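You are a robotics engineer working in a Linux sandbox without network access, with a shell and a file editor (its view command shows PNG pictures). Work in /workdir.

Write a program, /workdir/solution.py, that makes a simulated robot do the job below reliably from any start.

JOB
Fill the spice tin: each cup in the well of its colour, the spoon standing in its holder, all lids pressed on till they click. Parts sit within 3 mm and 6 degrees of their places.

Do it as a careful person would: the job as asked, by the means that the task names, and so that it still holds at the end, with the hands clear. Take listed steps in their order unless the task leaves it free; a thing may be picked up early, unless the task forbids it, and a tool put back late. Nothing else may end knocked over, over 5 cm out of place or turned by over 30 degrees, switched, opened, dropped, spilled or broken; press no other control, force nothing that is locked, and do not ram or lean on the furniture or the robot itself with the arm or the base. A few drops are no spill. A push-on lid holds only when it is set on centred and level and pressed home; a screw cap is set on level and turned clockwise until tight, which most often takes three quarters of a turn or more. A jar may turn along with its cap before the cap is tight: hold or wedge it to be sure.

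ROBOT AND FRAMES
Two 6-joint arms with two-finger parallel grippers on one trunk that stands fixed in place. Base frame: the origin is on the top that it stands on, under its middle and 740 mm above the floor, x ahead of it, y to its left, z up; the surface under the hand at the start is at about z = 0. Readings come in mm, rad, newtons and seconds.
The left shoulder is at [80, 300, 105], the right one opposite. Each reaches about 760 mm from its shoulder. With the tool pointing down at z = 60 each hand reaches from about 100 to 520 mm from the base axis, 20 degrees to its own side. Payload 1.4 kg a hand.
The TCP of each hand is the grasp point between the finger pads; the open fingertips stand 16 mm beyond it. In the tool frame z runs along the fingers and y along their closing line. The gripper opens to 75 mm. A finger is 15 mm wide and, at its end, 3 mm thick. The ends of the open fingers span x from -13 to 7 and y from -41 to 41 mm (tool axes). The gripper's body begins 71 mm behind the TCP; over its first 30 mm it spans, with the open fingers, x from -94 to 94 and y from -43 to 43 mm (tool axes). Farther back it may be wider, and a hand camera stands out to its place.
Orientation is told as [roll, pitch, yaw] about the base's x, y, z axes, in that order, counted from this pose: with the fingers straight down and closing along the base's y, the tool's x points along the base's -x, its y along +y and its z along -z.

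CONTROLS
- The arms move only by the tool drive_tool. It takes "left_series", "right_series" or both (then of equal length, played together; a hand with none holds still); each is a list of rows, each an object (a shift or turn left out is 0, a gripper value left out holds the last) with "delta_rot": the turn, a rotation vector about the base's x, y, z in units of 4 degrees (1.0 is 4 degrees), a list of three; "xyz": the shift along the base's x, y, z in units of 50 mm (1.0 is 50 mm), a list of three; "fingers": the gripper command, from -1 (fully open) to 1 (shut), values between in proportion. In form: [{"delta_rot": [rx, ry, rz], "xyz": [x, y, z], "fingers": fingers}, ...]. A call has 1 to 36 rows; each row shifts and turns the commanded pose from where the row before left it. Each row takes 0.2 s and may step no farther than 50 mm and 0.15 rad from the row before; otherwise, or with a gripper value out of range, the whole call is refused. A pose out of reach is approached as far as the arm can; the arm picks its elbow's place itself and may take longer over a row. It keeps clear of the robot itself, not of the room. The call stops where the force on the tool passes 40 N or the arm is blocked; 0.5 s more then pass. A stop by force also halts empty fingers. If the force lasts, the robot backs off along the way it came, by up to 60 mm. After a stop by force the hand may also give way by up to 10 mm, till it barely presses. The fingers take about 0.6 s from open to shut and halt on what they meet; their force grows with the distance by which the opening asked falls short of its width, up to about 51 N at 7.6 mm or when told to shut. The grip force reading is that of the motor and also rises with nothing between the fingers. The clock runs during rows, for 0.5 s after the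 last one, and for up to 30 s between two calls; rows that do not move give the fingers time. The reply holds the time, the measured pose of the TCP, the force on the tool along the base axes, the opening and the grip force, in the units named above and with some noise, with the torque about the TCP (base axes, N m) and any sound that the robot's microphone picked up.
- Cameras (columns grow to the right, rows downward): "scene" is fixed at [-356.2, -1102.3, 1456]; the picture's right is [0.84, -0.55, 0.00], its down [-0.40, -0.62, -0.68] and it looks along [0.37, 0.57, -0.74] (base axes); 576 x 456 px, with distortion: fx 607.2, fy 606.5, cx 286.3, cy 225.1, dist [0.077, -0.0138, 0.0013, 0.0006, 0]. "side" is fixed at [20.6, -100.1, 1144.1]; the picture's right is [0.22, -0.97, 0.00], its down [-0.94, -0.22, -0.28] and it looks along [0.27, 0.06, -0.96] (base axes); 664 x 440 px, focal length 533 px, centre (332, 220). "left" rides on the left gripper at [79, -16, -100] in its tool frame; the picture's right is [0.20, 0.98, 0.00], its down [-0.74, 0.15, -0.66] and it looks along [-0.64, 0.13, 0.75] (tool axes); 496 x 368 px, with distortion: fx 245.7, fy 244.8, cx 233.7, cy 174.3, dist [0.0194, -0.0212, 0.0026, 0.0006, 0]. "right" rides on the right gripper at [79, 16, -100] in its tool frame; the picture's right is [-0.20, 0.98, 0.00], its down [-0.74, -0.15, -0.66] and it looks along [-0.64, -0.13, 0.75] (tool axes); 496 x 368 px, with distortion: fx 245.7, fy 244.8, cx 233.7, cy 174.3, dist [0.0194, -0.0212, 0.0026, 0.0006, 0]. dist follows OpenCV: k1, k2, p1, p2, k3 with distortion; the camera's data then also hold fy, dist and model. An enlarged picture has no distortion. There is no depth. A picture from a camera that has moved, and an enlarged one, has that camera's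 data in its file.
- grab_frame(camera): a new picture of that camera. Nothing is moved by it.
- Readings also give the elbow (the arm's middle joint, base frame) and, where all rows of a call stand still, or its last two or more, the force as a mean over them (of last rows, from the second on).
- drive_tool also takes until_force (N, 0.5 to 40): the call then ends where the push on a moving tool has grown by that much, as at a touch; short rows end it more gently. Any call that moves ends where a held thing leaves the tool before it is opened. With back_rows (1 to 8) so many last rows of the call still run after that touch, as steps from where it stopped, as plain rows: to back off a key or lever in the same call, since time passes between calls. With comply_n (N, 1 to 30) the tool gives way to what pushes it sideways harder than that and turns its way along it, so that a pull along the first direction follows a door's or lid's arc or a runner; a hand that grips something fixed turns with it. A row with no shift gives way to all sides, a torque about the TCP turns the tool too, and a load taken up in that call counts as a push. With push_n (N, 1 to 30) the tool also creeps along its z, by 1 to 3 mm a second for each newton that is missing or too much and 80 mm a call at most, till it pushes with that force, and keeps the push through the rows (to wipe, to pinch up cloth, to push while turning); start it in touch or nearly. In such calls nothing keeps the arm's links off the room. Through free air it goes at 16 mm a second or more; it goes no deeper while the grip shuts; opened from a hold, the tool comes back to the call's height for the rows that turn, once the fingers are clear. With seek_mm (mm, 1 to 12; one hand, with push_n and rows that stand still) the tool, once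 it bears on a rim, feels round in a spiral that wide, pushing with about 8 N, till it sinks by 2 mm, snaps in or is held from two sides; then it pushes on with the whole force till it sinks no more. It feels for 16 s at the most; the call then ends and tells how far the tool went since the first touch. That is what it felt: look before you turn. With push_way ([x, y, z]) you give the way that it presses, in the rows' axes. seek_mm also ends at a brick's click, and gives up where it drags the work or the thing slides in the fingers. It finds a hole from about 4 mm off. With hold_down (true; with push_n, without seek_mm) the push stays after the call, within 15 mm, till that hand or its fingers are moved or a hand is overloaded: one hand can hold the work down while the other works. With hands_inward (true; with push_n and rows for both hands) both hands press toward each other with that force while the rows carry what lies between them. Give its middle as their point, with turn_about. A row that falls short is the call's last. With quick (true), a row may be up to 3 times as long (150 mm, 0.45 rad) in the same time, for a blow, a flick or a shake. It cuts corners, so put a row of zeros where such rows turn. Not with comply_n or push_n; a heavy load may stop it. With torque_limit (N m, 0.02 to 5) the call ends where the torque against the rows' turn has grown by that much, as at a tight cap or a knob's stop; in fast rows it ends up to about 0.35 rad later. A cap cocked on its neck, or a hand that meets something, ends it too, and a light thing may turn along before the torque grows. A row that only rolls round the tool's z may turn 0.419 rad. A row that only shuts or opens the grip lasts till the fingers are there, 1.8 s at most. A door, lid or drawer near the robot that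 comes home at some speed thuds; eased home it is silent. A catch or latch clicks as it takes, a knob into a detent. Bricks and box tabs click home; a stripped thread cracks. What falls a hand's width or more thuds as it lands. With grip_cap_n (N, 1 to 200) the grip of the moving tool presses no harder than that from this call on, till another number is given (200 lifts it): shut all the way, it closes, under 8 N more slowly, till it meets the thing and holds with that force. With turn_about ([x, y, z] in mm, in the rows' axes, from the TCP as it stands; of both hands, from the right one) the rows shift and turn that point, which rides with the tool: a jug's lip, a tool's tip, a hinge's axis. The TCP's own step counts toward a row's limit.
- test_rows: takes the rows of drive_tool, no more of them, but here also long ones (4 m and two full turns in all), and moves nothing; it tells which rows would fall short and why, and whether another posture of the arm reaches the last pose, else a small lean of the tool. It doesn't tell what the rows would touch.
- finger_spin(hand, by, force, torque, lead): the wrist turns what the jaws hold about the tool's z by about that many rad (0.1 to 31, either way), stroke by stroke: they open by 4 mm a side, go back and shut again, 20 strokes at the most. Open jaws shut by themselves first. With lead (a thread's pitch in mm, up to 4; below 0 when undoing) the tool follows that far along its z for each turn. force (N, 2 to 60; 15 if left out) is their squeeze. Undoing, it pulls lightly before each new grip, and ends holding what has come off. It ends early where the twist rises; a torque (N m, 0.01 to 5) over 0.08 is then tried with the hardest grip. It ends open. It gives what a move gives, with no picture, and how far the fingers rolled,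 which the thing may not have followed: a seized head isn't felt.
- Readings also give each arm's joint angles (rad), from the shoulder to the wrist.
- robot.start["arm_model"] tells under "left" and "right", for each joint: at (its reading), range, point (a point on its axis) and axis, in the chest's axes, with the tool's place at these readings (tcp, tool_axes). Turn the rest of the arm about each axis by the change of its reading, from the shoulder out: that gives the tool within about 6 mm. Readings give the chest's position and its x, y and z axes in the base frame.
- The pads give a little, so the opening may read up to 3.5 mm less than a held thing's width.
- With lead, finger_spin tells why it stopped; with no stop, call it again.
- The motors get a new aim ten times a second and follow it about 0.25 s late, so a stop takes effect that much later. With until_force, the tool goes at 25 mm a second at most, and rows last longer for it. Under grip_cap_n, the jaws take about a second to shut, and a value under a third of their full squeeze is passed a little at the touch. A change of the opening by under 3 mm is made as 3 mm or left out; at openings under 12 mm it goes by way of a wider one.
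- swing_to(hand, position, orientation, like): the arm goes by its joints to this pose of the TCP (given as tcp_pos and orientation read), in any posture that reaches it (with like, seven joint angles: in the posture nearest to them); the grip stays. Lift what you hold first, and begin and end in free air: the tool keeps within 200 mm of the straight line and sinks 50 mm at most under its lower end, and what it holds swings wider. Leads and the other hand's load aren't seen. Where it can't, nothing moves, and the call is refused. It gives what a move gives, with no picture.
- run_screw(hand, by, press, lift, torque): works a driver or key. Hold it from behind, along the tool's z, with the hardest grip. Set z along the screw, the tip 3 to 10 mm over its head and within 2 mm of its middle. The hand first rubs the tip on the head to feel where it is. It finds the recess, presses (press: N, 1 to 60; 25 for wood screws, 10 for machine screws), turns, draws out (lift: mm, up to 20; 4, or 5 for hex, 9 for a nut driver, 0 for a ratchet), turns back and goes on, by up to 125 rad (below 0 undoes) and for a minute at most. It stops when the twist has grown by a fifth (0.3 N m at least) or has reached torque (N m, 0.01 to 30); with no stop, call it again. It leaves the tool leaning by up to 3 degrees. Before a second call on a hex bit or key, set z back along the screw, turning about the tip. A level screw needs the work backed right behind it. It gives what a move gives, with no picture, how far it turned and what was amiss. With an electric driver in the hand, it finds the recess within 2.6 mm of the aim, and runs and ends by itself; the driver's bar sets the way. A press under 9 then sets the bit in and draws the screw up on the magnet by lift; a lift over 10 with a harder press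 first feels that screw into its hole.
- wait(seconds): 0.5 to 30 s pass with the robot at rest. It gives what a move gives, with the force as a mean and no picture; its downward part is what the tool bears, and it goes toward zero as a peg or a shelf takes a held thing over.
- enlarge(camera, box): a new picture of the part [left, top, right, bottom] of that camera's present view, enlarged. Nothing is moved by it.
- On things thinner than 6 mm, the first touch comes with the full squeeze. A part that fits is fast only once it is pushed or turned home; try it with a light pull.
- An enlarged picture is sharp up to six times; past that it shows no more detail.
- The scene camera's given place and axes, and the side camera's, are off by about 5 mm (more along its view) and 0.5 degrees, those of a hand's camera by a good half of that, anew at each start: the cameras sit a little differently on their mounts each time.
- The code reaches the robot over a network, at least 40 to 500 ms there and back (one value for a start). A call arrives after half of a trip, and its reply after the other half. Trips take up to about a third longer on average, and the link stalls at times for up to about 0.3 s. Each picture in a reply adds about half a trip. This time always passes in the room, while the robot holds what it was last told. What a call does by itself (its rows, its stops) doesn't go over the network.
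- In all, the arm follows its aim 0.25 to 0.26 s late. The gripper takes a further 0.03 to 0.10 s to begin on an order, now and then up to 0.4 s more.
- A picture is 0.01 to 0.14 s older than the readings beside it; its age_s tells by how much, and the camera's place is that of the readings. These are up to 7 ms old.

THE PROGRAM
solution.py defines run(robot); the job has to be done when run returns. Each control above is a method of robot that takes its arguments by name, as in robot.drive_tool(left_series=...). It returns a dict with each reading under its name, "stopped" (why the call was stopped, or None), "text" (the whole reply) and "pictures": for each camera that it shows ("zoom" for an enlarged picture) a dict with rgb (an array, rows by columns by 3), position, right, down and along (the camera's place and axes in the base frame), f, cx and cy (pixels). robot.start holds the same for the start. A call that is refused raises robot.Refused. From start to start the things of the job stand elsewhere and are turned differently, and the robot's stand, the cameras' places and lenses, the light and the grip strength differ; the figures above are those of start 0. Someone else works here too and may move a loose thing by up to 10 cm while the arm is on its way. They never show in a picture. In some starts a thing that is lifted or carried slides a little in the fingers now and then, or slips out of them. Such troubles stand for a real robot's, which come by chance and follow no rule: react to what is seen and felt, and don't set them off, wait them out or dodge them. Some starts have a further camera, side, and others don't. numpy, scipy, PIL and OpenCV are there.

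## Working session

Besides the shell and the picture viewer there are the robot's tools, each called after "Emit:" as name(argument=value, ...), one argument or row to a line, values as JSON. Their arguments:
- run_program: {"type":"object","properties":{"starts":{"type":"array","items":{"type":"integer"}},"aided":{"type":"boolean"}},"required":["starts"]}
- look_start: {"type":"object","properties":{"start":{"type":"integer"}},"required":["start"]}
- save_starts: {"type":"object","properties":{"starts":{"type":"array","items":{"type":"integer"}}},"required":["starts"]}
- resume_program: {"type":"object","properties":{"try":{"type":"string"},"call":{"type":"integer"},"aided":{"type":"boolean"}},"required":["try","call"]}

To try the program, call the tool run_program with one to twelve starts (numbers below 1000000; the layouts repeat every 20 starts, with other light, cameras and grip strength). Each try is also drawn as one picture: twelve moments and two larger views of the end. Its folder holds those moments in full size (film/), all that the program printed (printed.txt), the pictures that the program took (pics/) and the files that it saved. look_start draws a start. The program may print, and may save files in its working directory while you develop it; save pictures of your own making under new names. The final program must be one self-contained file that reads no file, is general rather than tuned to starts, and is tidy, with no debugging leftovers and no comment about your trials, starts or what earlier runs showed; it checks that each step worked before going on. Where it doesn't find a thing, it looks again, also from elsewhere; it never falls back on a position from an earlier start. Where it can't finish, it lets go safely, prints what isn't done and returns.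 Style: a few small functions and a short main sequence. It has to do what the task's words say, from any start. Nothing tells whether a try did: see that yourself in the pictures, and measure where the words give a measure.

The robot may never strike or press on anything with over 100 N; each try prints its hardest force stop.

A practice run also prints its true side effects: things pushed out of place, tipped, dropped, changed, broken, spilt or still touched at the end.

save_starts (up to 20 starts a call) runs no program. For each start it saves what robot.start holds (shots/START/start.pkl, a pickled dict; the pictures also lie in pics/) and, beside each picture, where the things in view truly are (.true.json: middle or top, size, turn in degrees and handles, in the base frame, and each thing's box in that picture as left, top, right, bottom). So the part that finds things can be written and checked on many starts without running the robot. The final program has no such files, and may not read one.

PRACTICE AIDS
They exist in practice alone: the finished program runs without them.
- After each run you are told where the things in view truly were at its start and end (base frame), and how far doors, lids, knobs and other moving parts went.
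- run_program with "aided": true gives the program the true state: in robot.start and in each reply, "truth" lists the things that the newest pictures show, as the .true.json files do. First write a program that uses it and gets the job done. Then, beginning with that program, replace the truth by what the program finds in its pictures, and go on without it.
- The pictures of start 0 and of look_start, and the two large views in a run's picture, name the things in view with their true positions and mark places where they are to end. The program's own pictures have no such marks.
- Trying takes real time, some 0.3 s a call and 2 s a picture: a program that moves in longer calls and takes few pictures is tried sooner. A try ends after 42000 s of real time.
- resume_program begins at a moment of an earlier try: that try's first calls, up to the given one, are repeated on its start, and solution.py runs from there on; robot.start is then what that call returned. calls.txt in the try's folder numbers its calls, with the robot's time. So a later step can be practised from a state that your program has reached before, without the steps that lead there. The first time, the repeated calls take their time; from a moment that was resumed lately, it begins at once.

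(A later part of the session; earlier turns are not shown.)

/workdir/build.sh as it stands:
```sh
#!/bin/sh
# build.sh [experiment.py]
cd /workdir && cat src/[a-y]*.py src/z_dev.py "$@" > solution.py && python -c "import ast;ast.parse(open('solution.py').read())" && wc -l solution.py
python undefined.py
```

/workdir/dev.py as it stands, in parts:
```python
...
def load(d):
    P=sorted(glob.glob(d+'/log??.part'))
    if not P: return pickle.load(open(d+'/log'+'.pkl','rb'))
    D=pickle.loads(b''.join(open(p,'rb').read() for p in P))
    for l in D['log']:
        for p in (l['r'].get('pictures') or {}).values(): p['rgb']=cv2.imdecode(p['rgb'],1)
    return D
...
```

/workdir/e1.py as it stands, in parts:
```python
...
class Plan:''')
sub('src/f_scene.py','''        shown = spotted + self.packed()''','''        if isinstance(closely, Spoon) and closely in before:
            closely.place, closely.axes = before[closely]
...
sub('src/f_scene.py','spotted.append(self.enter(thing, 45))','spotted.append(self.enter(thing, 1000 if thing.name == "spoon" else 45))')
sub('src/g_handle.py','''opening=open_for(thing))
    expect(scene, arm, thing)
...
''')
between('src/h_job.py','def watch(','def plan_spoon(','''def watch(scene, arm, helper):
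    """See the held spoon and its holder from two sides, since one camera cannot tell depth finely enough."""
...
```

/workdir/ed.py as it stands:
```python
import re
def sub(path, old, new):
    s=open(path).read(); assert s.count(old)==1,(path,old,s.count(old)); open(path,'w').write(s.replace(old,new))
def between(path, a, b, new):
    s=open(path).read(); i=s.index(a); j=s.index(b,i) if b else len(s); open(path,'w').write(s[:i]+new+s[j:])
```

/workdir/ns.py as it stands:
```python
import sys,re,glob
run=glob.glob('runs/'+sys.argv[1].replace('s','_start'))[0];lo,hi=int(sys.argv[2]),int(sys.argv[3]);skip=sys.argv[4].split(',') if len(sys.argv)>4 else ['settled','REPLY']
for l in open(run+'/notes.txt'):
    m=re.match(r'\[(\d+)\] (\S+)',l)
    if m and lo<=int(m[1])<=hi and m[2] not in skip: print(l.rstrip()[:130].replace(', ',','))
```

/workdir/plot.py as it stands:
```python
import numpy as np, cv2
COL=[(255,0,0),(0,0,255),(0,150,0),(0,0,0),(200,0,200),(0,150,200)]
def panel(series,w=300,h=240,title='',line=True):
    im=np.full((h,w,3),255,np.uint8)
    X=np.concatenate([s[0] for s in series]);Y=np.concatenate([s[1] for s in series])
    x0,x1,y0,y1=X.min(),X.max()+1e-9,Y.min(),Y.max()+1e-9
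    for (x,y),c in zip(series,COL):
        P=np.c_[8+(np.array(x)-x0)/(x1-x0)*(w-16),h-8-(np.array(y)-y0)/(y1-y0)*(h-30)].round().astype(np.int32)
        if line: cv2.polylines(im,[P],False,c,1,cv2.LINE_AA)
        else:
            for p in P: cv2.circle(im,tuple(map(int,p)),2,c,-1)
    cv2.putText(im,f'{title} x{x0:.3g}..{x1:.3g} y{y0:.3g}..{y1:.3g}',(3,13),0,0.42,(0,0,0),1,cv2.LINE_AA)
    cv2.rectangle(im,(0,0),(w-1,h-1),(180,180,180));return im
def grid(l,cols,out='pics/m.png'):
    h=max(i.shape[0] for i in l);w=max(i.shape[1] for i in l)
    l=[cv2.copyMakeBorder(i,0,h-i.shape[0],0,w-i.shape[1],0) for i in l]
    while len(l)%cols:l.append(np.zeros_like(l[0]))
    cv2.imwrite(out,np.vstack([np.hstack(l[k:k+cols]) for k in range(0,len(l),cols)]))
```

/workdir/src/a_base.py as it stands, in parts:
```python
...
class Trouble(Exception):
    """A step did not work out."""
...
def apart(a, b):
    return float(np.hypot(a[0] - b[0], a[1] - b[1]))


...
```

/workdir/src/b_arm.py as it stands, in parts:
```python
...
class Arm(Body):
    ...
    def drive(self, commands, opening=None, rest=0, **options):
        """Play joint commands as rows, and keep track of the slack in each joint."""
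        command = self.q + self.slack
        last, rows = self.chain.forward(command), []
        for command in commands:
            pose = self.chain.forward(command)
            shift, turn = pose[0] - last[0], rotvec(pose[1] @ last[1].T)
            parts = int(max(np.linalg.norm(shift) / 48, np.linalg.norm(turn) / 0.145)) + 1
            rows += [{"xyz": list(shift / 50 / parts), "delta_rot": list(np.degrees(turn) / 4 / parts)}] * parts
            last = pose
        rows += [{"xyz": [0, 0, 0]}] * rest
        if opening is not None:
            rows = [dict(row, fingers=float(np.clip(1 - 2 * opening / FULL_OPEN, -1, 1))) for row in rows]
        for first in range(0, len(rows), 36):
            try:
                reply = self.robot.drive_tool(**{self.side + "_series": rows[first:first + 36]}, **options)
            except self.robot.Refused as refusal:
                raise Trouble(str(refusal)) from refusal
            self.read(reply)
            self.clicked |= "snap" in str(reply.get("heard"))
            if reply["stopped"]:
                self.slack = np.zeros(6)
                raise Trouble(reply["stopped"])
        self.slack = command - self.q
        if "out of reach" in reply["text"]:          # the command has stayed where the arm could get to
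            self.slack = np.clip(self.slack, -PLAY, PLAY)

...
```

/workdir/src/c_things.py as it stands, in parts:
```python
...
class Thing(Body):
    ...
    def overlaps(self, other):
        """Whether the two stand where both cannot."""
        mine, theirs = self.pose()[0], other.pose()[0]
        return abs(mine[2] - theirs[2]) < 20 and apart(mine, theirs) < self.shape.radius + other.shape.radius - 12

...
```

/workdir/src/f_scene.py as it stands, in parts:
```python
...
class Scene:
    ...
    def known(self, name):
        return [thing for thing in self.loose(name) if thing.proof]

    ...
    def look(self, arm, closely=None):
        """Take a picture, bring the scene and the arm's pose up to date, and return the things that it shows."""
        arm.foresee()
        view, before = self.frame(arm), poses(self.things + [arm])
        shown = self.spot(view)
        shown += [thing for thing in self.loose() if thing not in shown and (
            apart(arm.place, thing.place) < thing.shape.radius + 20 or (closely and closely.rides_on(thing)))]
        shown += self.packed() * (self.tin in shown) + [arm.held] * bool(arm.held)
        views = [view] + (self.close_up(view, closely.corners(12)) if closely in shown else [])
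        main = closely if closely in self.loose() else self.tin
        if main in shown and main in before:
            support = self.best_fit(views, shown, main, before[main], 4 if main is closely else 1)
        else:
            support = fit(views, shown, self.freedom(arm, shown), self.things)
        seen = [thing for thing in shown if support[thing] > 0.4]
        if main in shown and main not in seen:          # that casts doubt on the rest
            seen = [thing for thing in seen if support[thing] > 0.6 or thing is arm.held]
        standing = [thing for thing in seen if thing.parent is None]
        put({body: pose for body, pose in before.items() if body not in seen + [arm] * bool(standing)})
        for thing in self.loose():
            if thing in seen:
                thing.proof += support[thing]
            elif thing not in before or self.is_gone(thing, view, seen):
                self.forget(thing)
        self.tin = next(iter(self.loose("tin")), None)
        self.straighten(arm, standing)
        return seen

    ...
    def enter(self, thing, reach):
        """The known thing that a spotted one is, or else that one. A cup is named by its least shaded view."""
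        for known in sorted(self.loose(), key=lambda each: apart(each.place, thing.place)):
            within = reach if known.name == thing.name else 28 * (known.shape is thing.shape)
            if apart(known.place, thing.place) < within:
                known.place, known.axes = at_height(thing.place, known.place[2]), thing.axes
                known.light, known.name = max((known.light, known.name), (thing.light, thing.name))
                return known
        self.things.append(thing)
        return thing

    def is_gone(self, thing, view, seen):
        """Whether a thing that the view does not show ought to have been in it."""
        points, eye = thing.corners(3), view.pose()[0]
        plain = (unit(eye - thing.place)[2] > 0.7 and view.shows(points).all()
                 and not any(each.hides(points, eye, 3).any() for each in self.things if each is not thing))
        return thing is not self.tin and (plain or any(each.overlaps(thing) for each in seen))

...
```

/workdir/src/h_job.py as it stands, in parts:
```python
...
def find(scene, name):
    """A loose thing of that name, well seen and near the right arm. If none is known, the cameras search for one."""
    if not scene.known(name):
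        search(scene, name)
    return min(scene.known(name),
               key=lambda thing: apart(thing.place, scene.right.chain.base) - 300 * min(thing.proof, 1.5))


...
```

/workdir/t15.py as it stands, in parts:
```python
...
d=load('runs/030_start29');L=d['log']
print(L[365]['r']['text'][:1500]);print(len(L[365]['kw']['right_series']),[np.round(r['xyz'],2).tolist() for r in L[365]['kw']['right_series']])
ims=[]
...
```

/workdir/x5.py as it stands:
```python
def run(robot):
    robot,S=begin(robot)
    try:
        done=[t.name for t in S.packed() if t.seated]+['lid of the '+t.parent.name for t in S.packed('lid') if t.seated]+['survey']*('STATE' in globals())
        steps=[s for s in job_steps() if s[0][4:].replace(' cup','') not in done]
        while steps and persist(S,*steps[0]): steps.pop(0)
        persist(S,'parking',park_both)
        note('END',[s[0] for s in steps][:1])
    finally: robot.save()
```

View /workdir/pics/m.jpg

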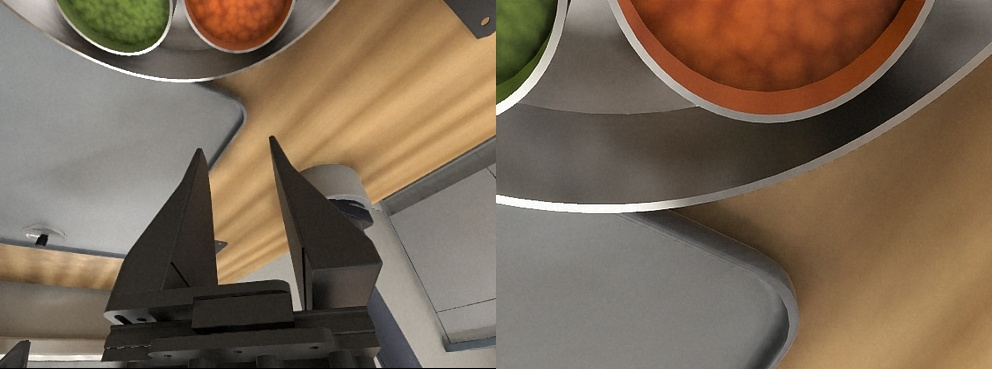

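```bash
cd /workdir && python - <<'E'
from dev import *
d=load('runs/039_start119');L=d['log']
for k in (936,938,939,940):
    print(k+1,L[k]['r']['time_s'],L[k]['r']['text'][:420].replace('\n',' | '))
print([np.round(r['xyz'],2).tolist()+np.round(r.get('delta_rot',[0]),2).tolist() for r in L[939]['kw']['right_series']])
E
python ns.py 039s119 850 895 | cut -c1-160;python ns.py 039s119 960 995 | cut -c1-160
```

```text
937 1720.0 time_s: 1720.0 | left_tcp_pos: [294.5, 397.9, 143.2] | left_orientation: [-0.051, -0.23, 0.012] | left_contact_force: [-1.2, -0.8, -1.6] | left_moment: [0.01, 0.03, 0.02] | left_grip_width: 37.8 | left_gripper_force: 0.1 | left_joint angles: [-0.419, -0.089, 0.0, 1.824, 1.215, 1.435, -0.398] | left_elbow: [57.1, 299.0, 367.9] | right_tcp_pos: [311.3, -97.0, 116.2] | right_orientation: [-0.026, -0.023, 0.689] | right_contact_force: [3.6, 3
939 1723.2 time_s: 1723.2 | left_tcp_pos: [294.5, 397.9, 143.2] | left_orientation: [-0.051, -0.23, 0.012] | left_contact_force: [-1.4, -1.0, -1.7] | left_moment: [0.04, 0.02, 0.03] | left_grip_width: 37.8 | left_gripper_force: 0.1 | left_joint angles: [-0.419, -0.089, 0.0, 1.824, 1.215, 1.435, -0.398] | left_elbow: [57.1, 299.0, 367.9] | right_tcp_pos: [315.0, -94.9, 157.0] | right_orientation: [-0.028, -0.026, 0.689] | right_contact_force: [-2.8, 
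940 1724.2 time_s: 1724.2 | left_tcp_pos: [294.5, 397.9, 143.2] | left_orientation: [-0.051, -0.23, 0.012] | left_contact_force: [-1.8, -1.5, -1.8] | left_moment: [0.05, -0.02, 0.05] | left_grip_width: 37.8 | left_gripper_force: 0.1 | left_joint angles: [-0.419, -0.089, 0.0, 1.824, 1.215, 1.435, -0.398] | left_elbow: [57.1, 299.0, 367.9] | right_tcp_pos: [317.2, -96.3, 155.7] | right_orientation: [-0.014, -0.016, 0.686] | right_contact_force: [-3.4,
941 1725.4 time_s: 1725.4 | left_tcp_pos: [294.5, 397.9, 143.2] | left_orientation: [-0.051, -0.23, 0.012] | left_contact_force: [-1.5, -1.1, -2.3] | left_moment: [-0.01, -0.01, 0.04] | left_grip_width: 37.8 | left_gripper_force: 0.0 | left_joint angles: [-0.419, -0.089, 0.0, 1.824, 1.215, 1.435, -0.398] | left_elbow: [57.1, 299.0, 367.9] | right_tcp_pos: [317.5, -96.5, 156.4] | right_orientation: [-0.01, -0.016, 0.688] | right_contact_force: [-3.0,
[[0.15, -0.09, -0.02, 0.45, 0.9, 0.01], [0.0, 0.0, 0.0, 0.0, 0.0, 0.0], [-0.04, 0.05, 0.0, -0.39, -0.3, -0.02], [-0.03, 0.03, 0.0, -0.11, -0.09, 0.0], [-0.03, 0.03, 0.0, -0.11, -0.1, 0.0], [0.0, 0.0, 0.0, 0.0, 0.0, 0.0], [-0.1, -0.08, 0.13, 0.27, -0.33, -0.0], [-0.04, -0.04, -0.16, -0.11, 0.13, 0.0], [0.0, 0.0, -0.17, 0.0, -0.0, -0.0], [0.0, 0.0, -0.17, -0.0, 0.0, 0.0], [0.0, 0.0, -0.17, -0.0, 0.0, 0.0], [0.0, 0.0, -0.17, -0.0, 0.0, -0.0], [0, 0, 0, 0]]
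[852] sunk [-2.0,-2.4,3.8] [0.1,0.5] [1.4,0.8,9.1] TRUE [-55.7,29.0] z40 t6
[858] mouth [0.5,0.8,8.5] [0.3,1.1] TRUE [-53.4,31.8] z46 t6
[861] sunk [-0.5,-0.9,2.2] [-0.2,0.4] [0.5,0.4,7.6] TRUE [-53.5,30.8] z40 t4
[864] press 10 [1.1,0.2,13.1] [252.4,-69.6,63.2]
[865] press 16 [1.1,0.4,19.8] [251.8,-69.5,62.2]
[867] DONE the lid of the masoor cup
[867] fetch big lid [305.3,-476.5,4.0] 10
[869] hover big lid [-2.3,-1.1,0.0] 10 [0.0,0.0,-6.5]
[871] over big lid [-2.0,-1.6,17.0] -6.5
[874] over big lid [-2.0,-0.0,15.0] -6.8
[877] over big lid [-0.7,0.4,18.4] -6.9
[878] down [-0.3,0.2,1.8]
[880] gripped 24.8 [0.5,0.0,2.0] [-0.0,-0.0,0.0]
[882] lifted [0.7,-0.4,2.0] [-0.0,-0.0,0.0]
[884] top [-4.7,-3.0,55.7] [3.3,4.7]
[888] mouth [1.5,1.8,10.5] [-1.9,-1.3]
[895] mouth [1.0,1.5,13.3] [-1.1,-0.6]
[960] gripped 24.5 [-2.2,0.1,0.3] [0.0,-0.1,-0.0]
[962] lifted [-1.9,0.1,0.3] [-0.1,-0.2,0.0]
[964] top [-5.0,1.3,58.1] [3.8,4.3]
[970] mouth [2.1,1.6,11.6] [-1.4,-0.3]
[981] mouth [2.1,1.2,12.7] [-1.7,-1.1]
[984] mouth [0.3,-0.3,14.2] [-0.2,-0.2]
[986] sunk [0.7,0.0,1.4] [-0.5,-0.3] [1.0,1.3,3.5]
[989] press 10 [0.6,-0.5,9.2] [307.9,-100.4,85.3]
[990] press 16 [-0.4,0.2,14.2] [307.4,-100.3,84.0]
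[991] press 22 [0.5,2.5,20.2] [307.4,-100.0,82.9]
[993] DONE the big lid
[994] DONE parking
[994] END []
```

```bash
cd /workdir && python - <<'E'
from dev import *
d=load('runs/039_start119');L=d['log']
r=L[939]['r'];print({k:v for k,v in r.items() if k not in('text','truth','pictures') and not k.startswith('left')});print(r['text'][-500:])
E
```

```text
{'stopped': None, 'time_s': 1724.2, 'right_tcp_pos': [317.2, -96.3, 155.7], 'right_orientation': [-0.014, -0.016, 0.686], 'right_contact_force': [-3.4, -1.6, -3.6], 'right_moment': [-0.01, -0.04, -0.01], 'right_grip_width': 24.2, 'right_gripper_force': 53.4, 'right_joint angles': [0.677, 0.391, 0.0, 1.232, 1.504, 1.585, -0.009], 'right_elbow': [154.2, -223.9, 349.1], 'right hand out of reach, approached as far as the arm can': 'row 1 (row 1: joint 4 at its end (1 is at the shoulder); short by 4.0 mm and 0.035 rad)', "right joints allow a turn about the tool's z of": [2.094, -2.094], 'chest position': [0.0, -0.1, 105.0], 'chest axes': [[1.0, 0.0, 0.0], [0.0, 1.0, 0.0], [0.0, 0.0, 1.0]]}
right_moment: [-0.01, -0.04, -0.01]
right_grip_width: 24.2
right_gripper_force: 53.4
right_joint angles: [0.677, 0.391, 0.0, 1.232, 1.504, 1.585, -0.009]
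right_elbow: [154.2, -223.9, 349.1]
right hand out of reach, approached as far as the arm can: row 1 (row 1: joint 4 at its end (1 is at the shoulder); short by 4.0 mm and 0.035 rad)
right joints allow a turn about the tool's z of: [2.094, -2.094]
chest position: [0.0, -0.1, 105.0]
chest axes: [[1.0, 0.0, 0.0], [0.0, 1.0, 0.0], [0.0, 0.0, 1.0]]
```

```bash
cd /workdir && python - <<'E'
from ed import *
sub('src/g_handle.py','''    return min(scene.known(name),
               key=lambda thing: apart(thing.place, scene.right.chain.base) - 300 * min(thing.proof, 1.5))
''','''    return max(scene.known(name), key=lambda thing: (min(thing.proof, 1.2), -apart(thing.place, scene.right.chain.base)))
''')
sub('src/g_handle.py','''            return thing
    raise Trouble(f"there is no way to move the {name}")''','''            return thing
    thing.proof = 0            # it may be no such thing at all
    raise Trouble(f"there is no way to move the {name}")''')
sub('src/f_scene.py','''        seen = [thing for thing in shown if support[thing] > 0.4]
''','''        seen = [thing for thing in shown if support[thing] > 0.4 and not self.in_tins_way(thing)]
''')
sub('src/f_scene.py','''    def is_gone(self''','''    def in_tins_way(self, thing):
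        return self.tin not in (None, thing) and thing.parent is None and self.tin.overlaps(thing)

    def is_gone(self''')
E
awk 'length>120{print FILENAME": "FNR": "$0}' src/[a-y]*.py | grep -v 'note('; cat src/e_spot.py
```

```text
# ---------------------------------------------------------------- spotting things

CELL = 1.5          # mm to a pixel of a plan
TINTS = {"turmeric": (0.32, -1.55, -0.25), "masoor": (0.66, -0.57, -0.3), "chilli": (1.14, -0.22, -0.65),
         "urad": (0.06, -0.13, -0.35), "mustard": (0.12, -0.04, -1.5), "cumin": (0.35, -0.39, -1.05),
         "fennel": (-0.13, -0.6, -0.6), "tray": (0, 0, -0.7), "wood": (0.21, -0.32, -0.35)}
TINT_SPREAD = np.array([0.06, 0.12, 0.35])


def tints(rgb):
    """For each pixel the logarithms of red to green, of blue to green, and of the brightness."""
    logs = np.log(rgb + 0.02)
    return np.dstack([logs[..., 0] - logs[..., 1], logs[..., 2] - logs[..., 1], logs.max(2)])


def balance(arm, views):
    """Take the camera's colour cast out, so that the trays and the table come out in their known tints."""
    seen, cast = np.vstack([tints(view.rgb)[view.free > 0][::11] for view in views]), np.zeros(3)
    offsets = np.vstack([seen - TINTS[name] for name in ("tray", "wood")])
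    for reach in (0.25, 0.2, 0.15, 0.1, 0.07):
        cast = np.median(offsets[(np.abs(offsets - cast) < [reach, reach, 0.7]).all(1)], axis=0)
    arm.gain = arm.gain * np.exp([-cast[0], 0, -cast[1]] - cast[2]).astype(np.float32)


def brassiness(tint):
    """About 0.7 for brass, 0.2 for wood and 0 for steel."""
    return (-tint[..., 1] - 0.8 * tint[..., 0]) * (tint[..., 0] > 0.05)


def brass_only(view):
    """The view as a grey picture in which brass alone is bright."""
    view = copy.copy(view)
    view.lab = 150 * np.dstack([np.clip(cv2.medianBlur(brassiness(tints(view.rgb)), 5), 0.3, 0.5)] * 3)
    return view


class Plan:
    """A view redrawn as from straight above, true to scale for what lies at height z."""

    def __init__(self, view, z):
        self.eye, axes = view.pose()
        steps = np.arange(-210, 210, CELL)
        middle = self.eye + 100 * unit(at_height(axes[:, 2], 0))
        self.points = np.dstack(np.meshgrid(middle[0] + steps, middle[1] + steps, z))
        pixels = view.pixels(self.points)
        self.free = (sample(view.free, pixels) > 0.9) & (unit(self.eye - self.points)[..., 2] > 0.46)
        self.lab = sample(view.lab, pixels)
        self.tint = tints(sample(view.rgb, pixels))

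    def roundness(self, radius):
        """For each place, how much of a circle round it lies on edges."""
        smooth = cv2.GaussianBlur(self.lab, None, 0.7)
        across, down = (cv2.Sobel(smooth, -1, *way) / 8 for way in ((1, 0), (0, 1)))
        xx, yy, xy = (across ** 2).sum(2), (down ** 2).sum(2), (across * down).sum(2)
        steps = CELL * np.arange(-int(radius / CELL) - 4, int(radius / CELL) + 5)
        x, y = np.meshgrid(steps, steps)
        ring = np.exp(-0.5 * ((np.hypot(x, y) - radius) / 1.5) ** 2)
        ring, twice, weight = ring / ring.sum(), 2 * np.arctan2(y, x), self.free / (xx + yy + 4)
        edge = spread((xx - yy) * weight, ring * np.cos(twice)) + spread(2 * xy * weight, ring * np.sin(twice))
        return edge / np.maximum(spread(self.free, ring), 0.6)

    def discs(self, radius):
        """Name, place and brightness of the round patches that have a spice's colour, the clearest first."""
        score, found = self.roundness(radius), []
        cells = np.argwhere((score > 0.5) & (score == cv2.dilate(score, disc(40))))
        for cell in sorted(map(tuple, cells), key=lambda cell: -score[cell]):
            tint, around = (self.tint_near(self.points[cell], *reach) for reach in ((0, 19), (30, 38)))
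            unshaded = tint - [0, 0, (around[2] + 0.8) / 2]
            off, name = min((np.linalg.norm((unshaded - TINTS[name]) / TINT_SPREAD), name) for name in TINTS)
            if off < 4 and name in WELLS and np.linalg.norm((tint - around) / TINT_SPREAD) > 0.9:
                found.append((name, self.points[cell], tint[2]))
        return found

    def bare_table(self):
        """Places, 20 mm apart, with nothing but the table's wood all round them."""
        wood = (np.abs(cv2.medianBlur(self.tint, 5) - TINTS["wood"]) < [0.12, 0.2, 1]).all(2) & self.free
        places = self.points[cv2.erode(wood.astype(np.uint8), disc(96), borderValue=0) > 0]
        return {tuple(place) for place in 20 * np.round(places[(np.abs(wrap(places, 20)) < 2).all(1)] / 20)}

    def tint_near(self, place, inner, outer):
        distance = np.linalg.norm(self.points - place, axis=2)
        tints = self.tint[self.free & (distance >= inner) & (distance < outer)]
        return np.median(tints, axis=0) if len(tints) > 120 else np.full(3, np.nan)

    def blobs(self, mask):
        """Middle, width, area, tint and surrounding tint of each patch that is wholly in view."""
        mask = cv2.morphologyEx(mask.astype(np.uint8), cv2.MORPH_OPEN, disc(4))
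        depth, (count, labels) = cv2.distanceTransform(mask, cv2.DIST_L2, 5), cv2.connectedComponents(mask)
        for label in range(1, count):
            patch = labels == label
            if self.free[patch].all():
                middle = self.points[patch].mean(0)
                yield (middle, 2 * CELL * depth[patch].max() - CELL, patch.sum() * CELL ** 2,
                       np.median(self.tint[patch], axis=0), self.tint_near(middle, 16, 26))

    def lowered(self, place, z):
        """Where the line of sight through a place on the plan meets height z."""
        return self.eye + (place - self.eye) * (z - self.eye[2]) / (place[2] - self.eye[2])


def spread(image, kernel):
    return cv2.filter2D(image.astype(np.float32), -1, kernel, borderType=cv2.BORDER_CONSTANT)


def disc(diameter):
    size = 2 * int(diameter / CELL / 2) + 1
    return cv2.getStructuringElement(cv2.MORPH_ELLIPSE, (size, size))


def spot_tin(discs):
    """The tin, from three or more coloured discs that lie as its wells do."""
    best = []
    for (name, place, _), (other, there, _) in itertools.combinations(discs, 2):
        axes = turned(bearing(there - place) - bearing(WELLS[other] - WELLS[name]))
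        agree = [each for each in discs if apart(place + axes @ (WELLS[each[0]] - WELLS[name]), each[1]) < 9]
        best = max(best, agree, key=len)
    if len(best) < 3:
        return None
    wells, places = (np.array([x + 1j * y for x, y, _ in points])
                     for points in ([WELLS[each[0]] for each in best], [each[1] for each in best]))
    yaw = np.angle(np.vdot(wells - wells.mean(), places - places.mean()))
    middle = places.mean() - wells.mean() * np.exp(1j * yaw)
    return Thing("tin", TIN, [middle.real, middle.imag, 0], rot(UP * yaw))


def spot_rim(plan, tin):
    """The tin, by its rim alone, near where it was; it is taken not to have turned."""
    score = plan.roundness(95.5) * (np.linalg.norm(plan.points - tin.place, axis=2) < 140)
    place = plan.points.reshape(-1, 3)[score.argmax()]
    return Thing("tin", TIN, at_height(place, 0), tin.axes) if score.max() > 0.5 else None


def spot_small_things(plan):
    """Lids by their black knobs, and the spoon as a small patch that is yellower than wood."""
    found, light = [], plan.tint[..., 2]
    for place, width, area, tint, around in plan.blobs(cv2.morphologyEx(light, cv2.MORPH_BLACKHAT, disc(42)) > 0.6):
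        if tint[2] < -1.2 and np.abs(tint[:2]).max() < 0.25 and tint[2] + 0.7 < around[2]:
            if 9 < width < 17.5 and area < 560:
                found.append(Thing("lid", LID, at_height(plan.lowered(place, TRAY + 17), TRAY)))
            elif 19 < width < 37 and area < 2000:
                found.insert(0, Thing("big lid", BIG_LID, at_height(plan.lowered(place, TRAY + 43), TRAY)))
    for place, width, area, tint, around in plan.blobs(brassiness(plan.tint) > 0.42):
        if width < 26 and 70 < area < 1100 and tint[1] > -1.25 and around[1] > -0.6:
            found.append(Spoon("spoon", SPOON_IN_STAND, at_height(plan.lowered(place, TRAY + 40), TRAY)))
    return found

Traceback (most recent call last):
  File "<stdin>", line 2, in <module>
  File "/workdir/ed.py", line 3, in sub
    s=open(path).read(); assert s.count(old)==1,(path,old,s.count(old)); open(path,'w').write(s.replace(old,new))
                                ^^^^^^^^^^^^^^^
AssertionError: ('src/g_handle.py', '    return min(scene.known(name),\n               key=lambda thing: apart(thing.place, scene.right.chain.base) - 300 * min(thing.proof, 1.5))\n', 0)
```

```bash
cd /workdir && python - <<'E'
from ed import *
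sub('src/h_job.py','''    return min(scene.known(name),
               key=lambda thing: apart(thing.place, scene.right.chain.base) - 300 * min(thing.proof, 1.5))
''','''    return max(scene.known(name), key=lambda each: (min(each.proof, 1.2), -apart(each.place, scene.right.chain.base)))
''')
sub('src/h_job.py','''            return thing
    raise Trouble(f"there is no way to move the {name}")''','''            return thing
    thing.proof = 0            # it may be no such thing at all
    raise Trouble(f"there is no way to move the {name}")''')
E
awk 'length>120{print FILENAME": "FNR": "$0}' src/[a-y]*.py | grep -v 'note('; ./build.sh x5.py
```

```text
1558 solution.py
```

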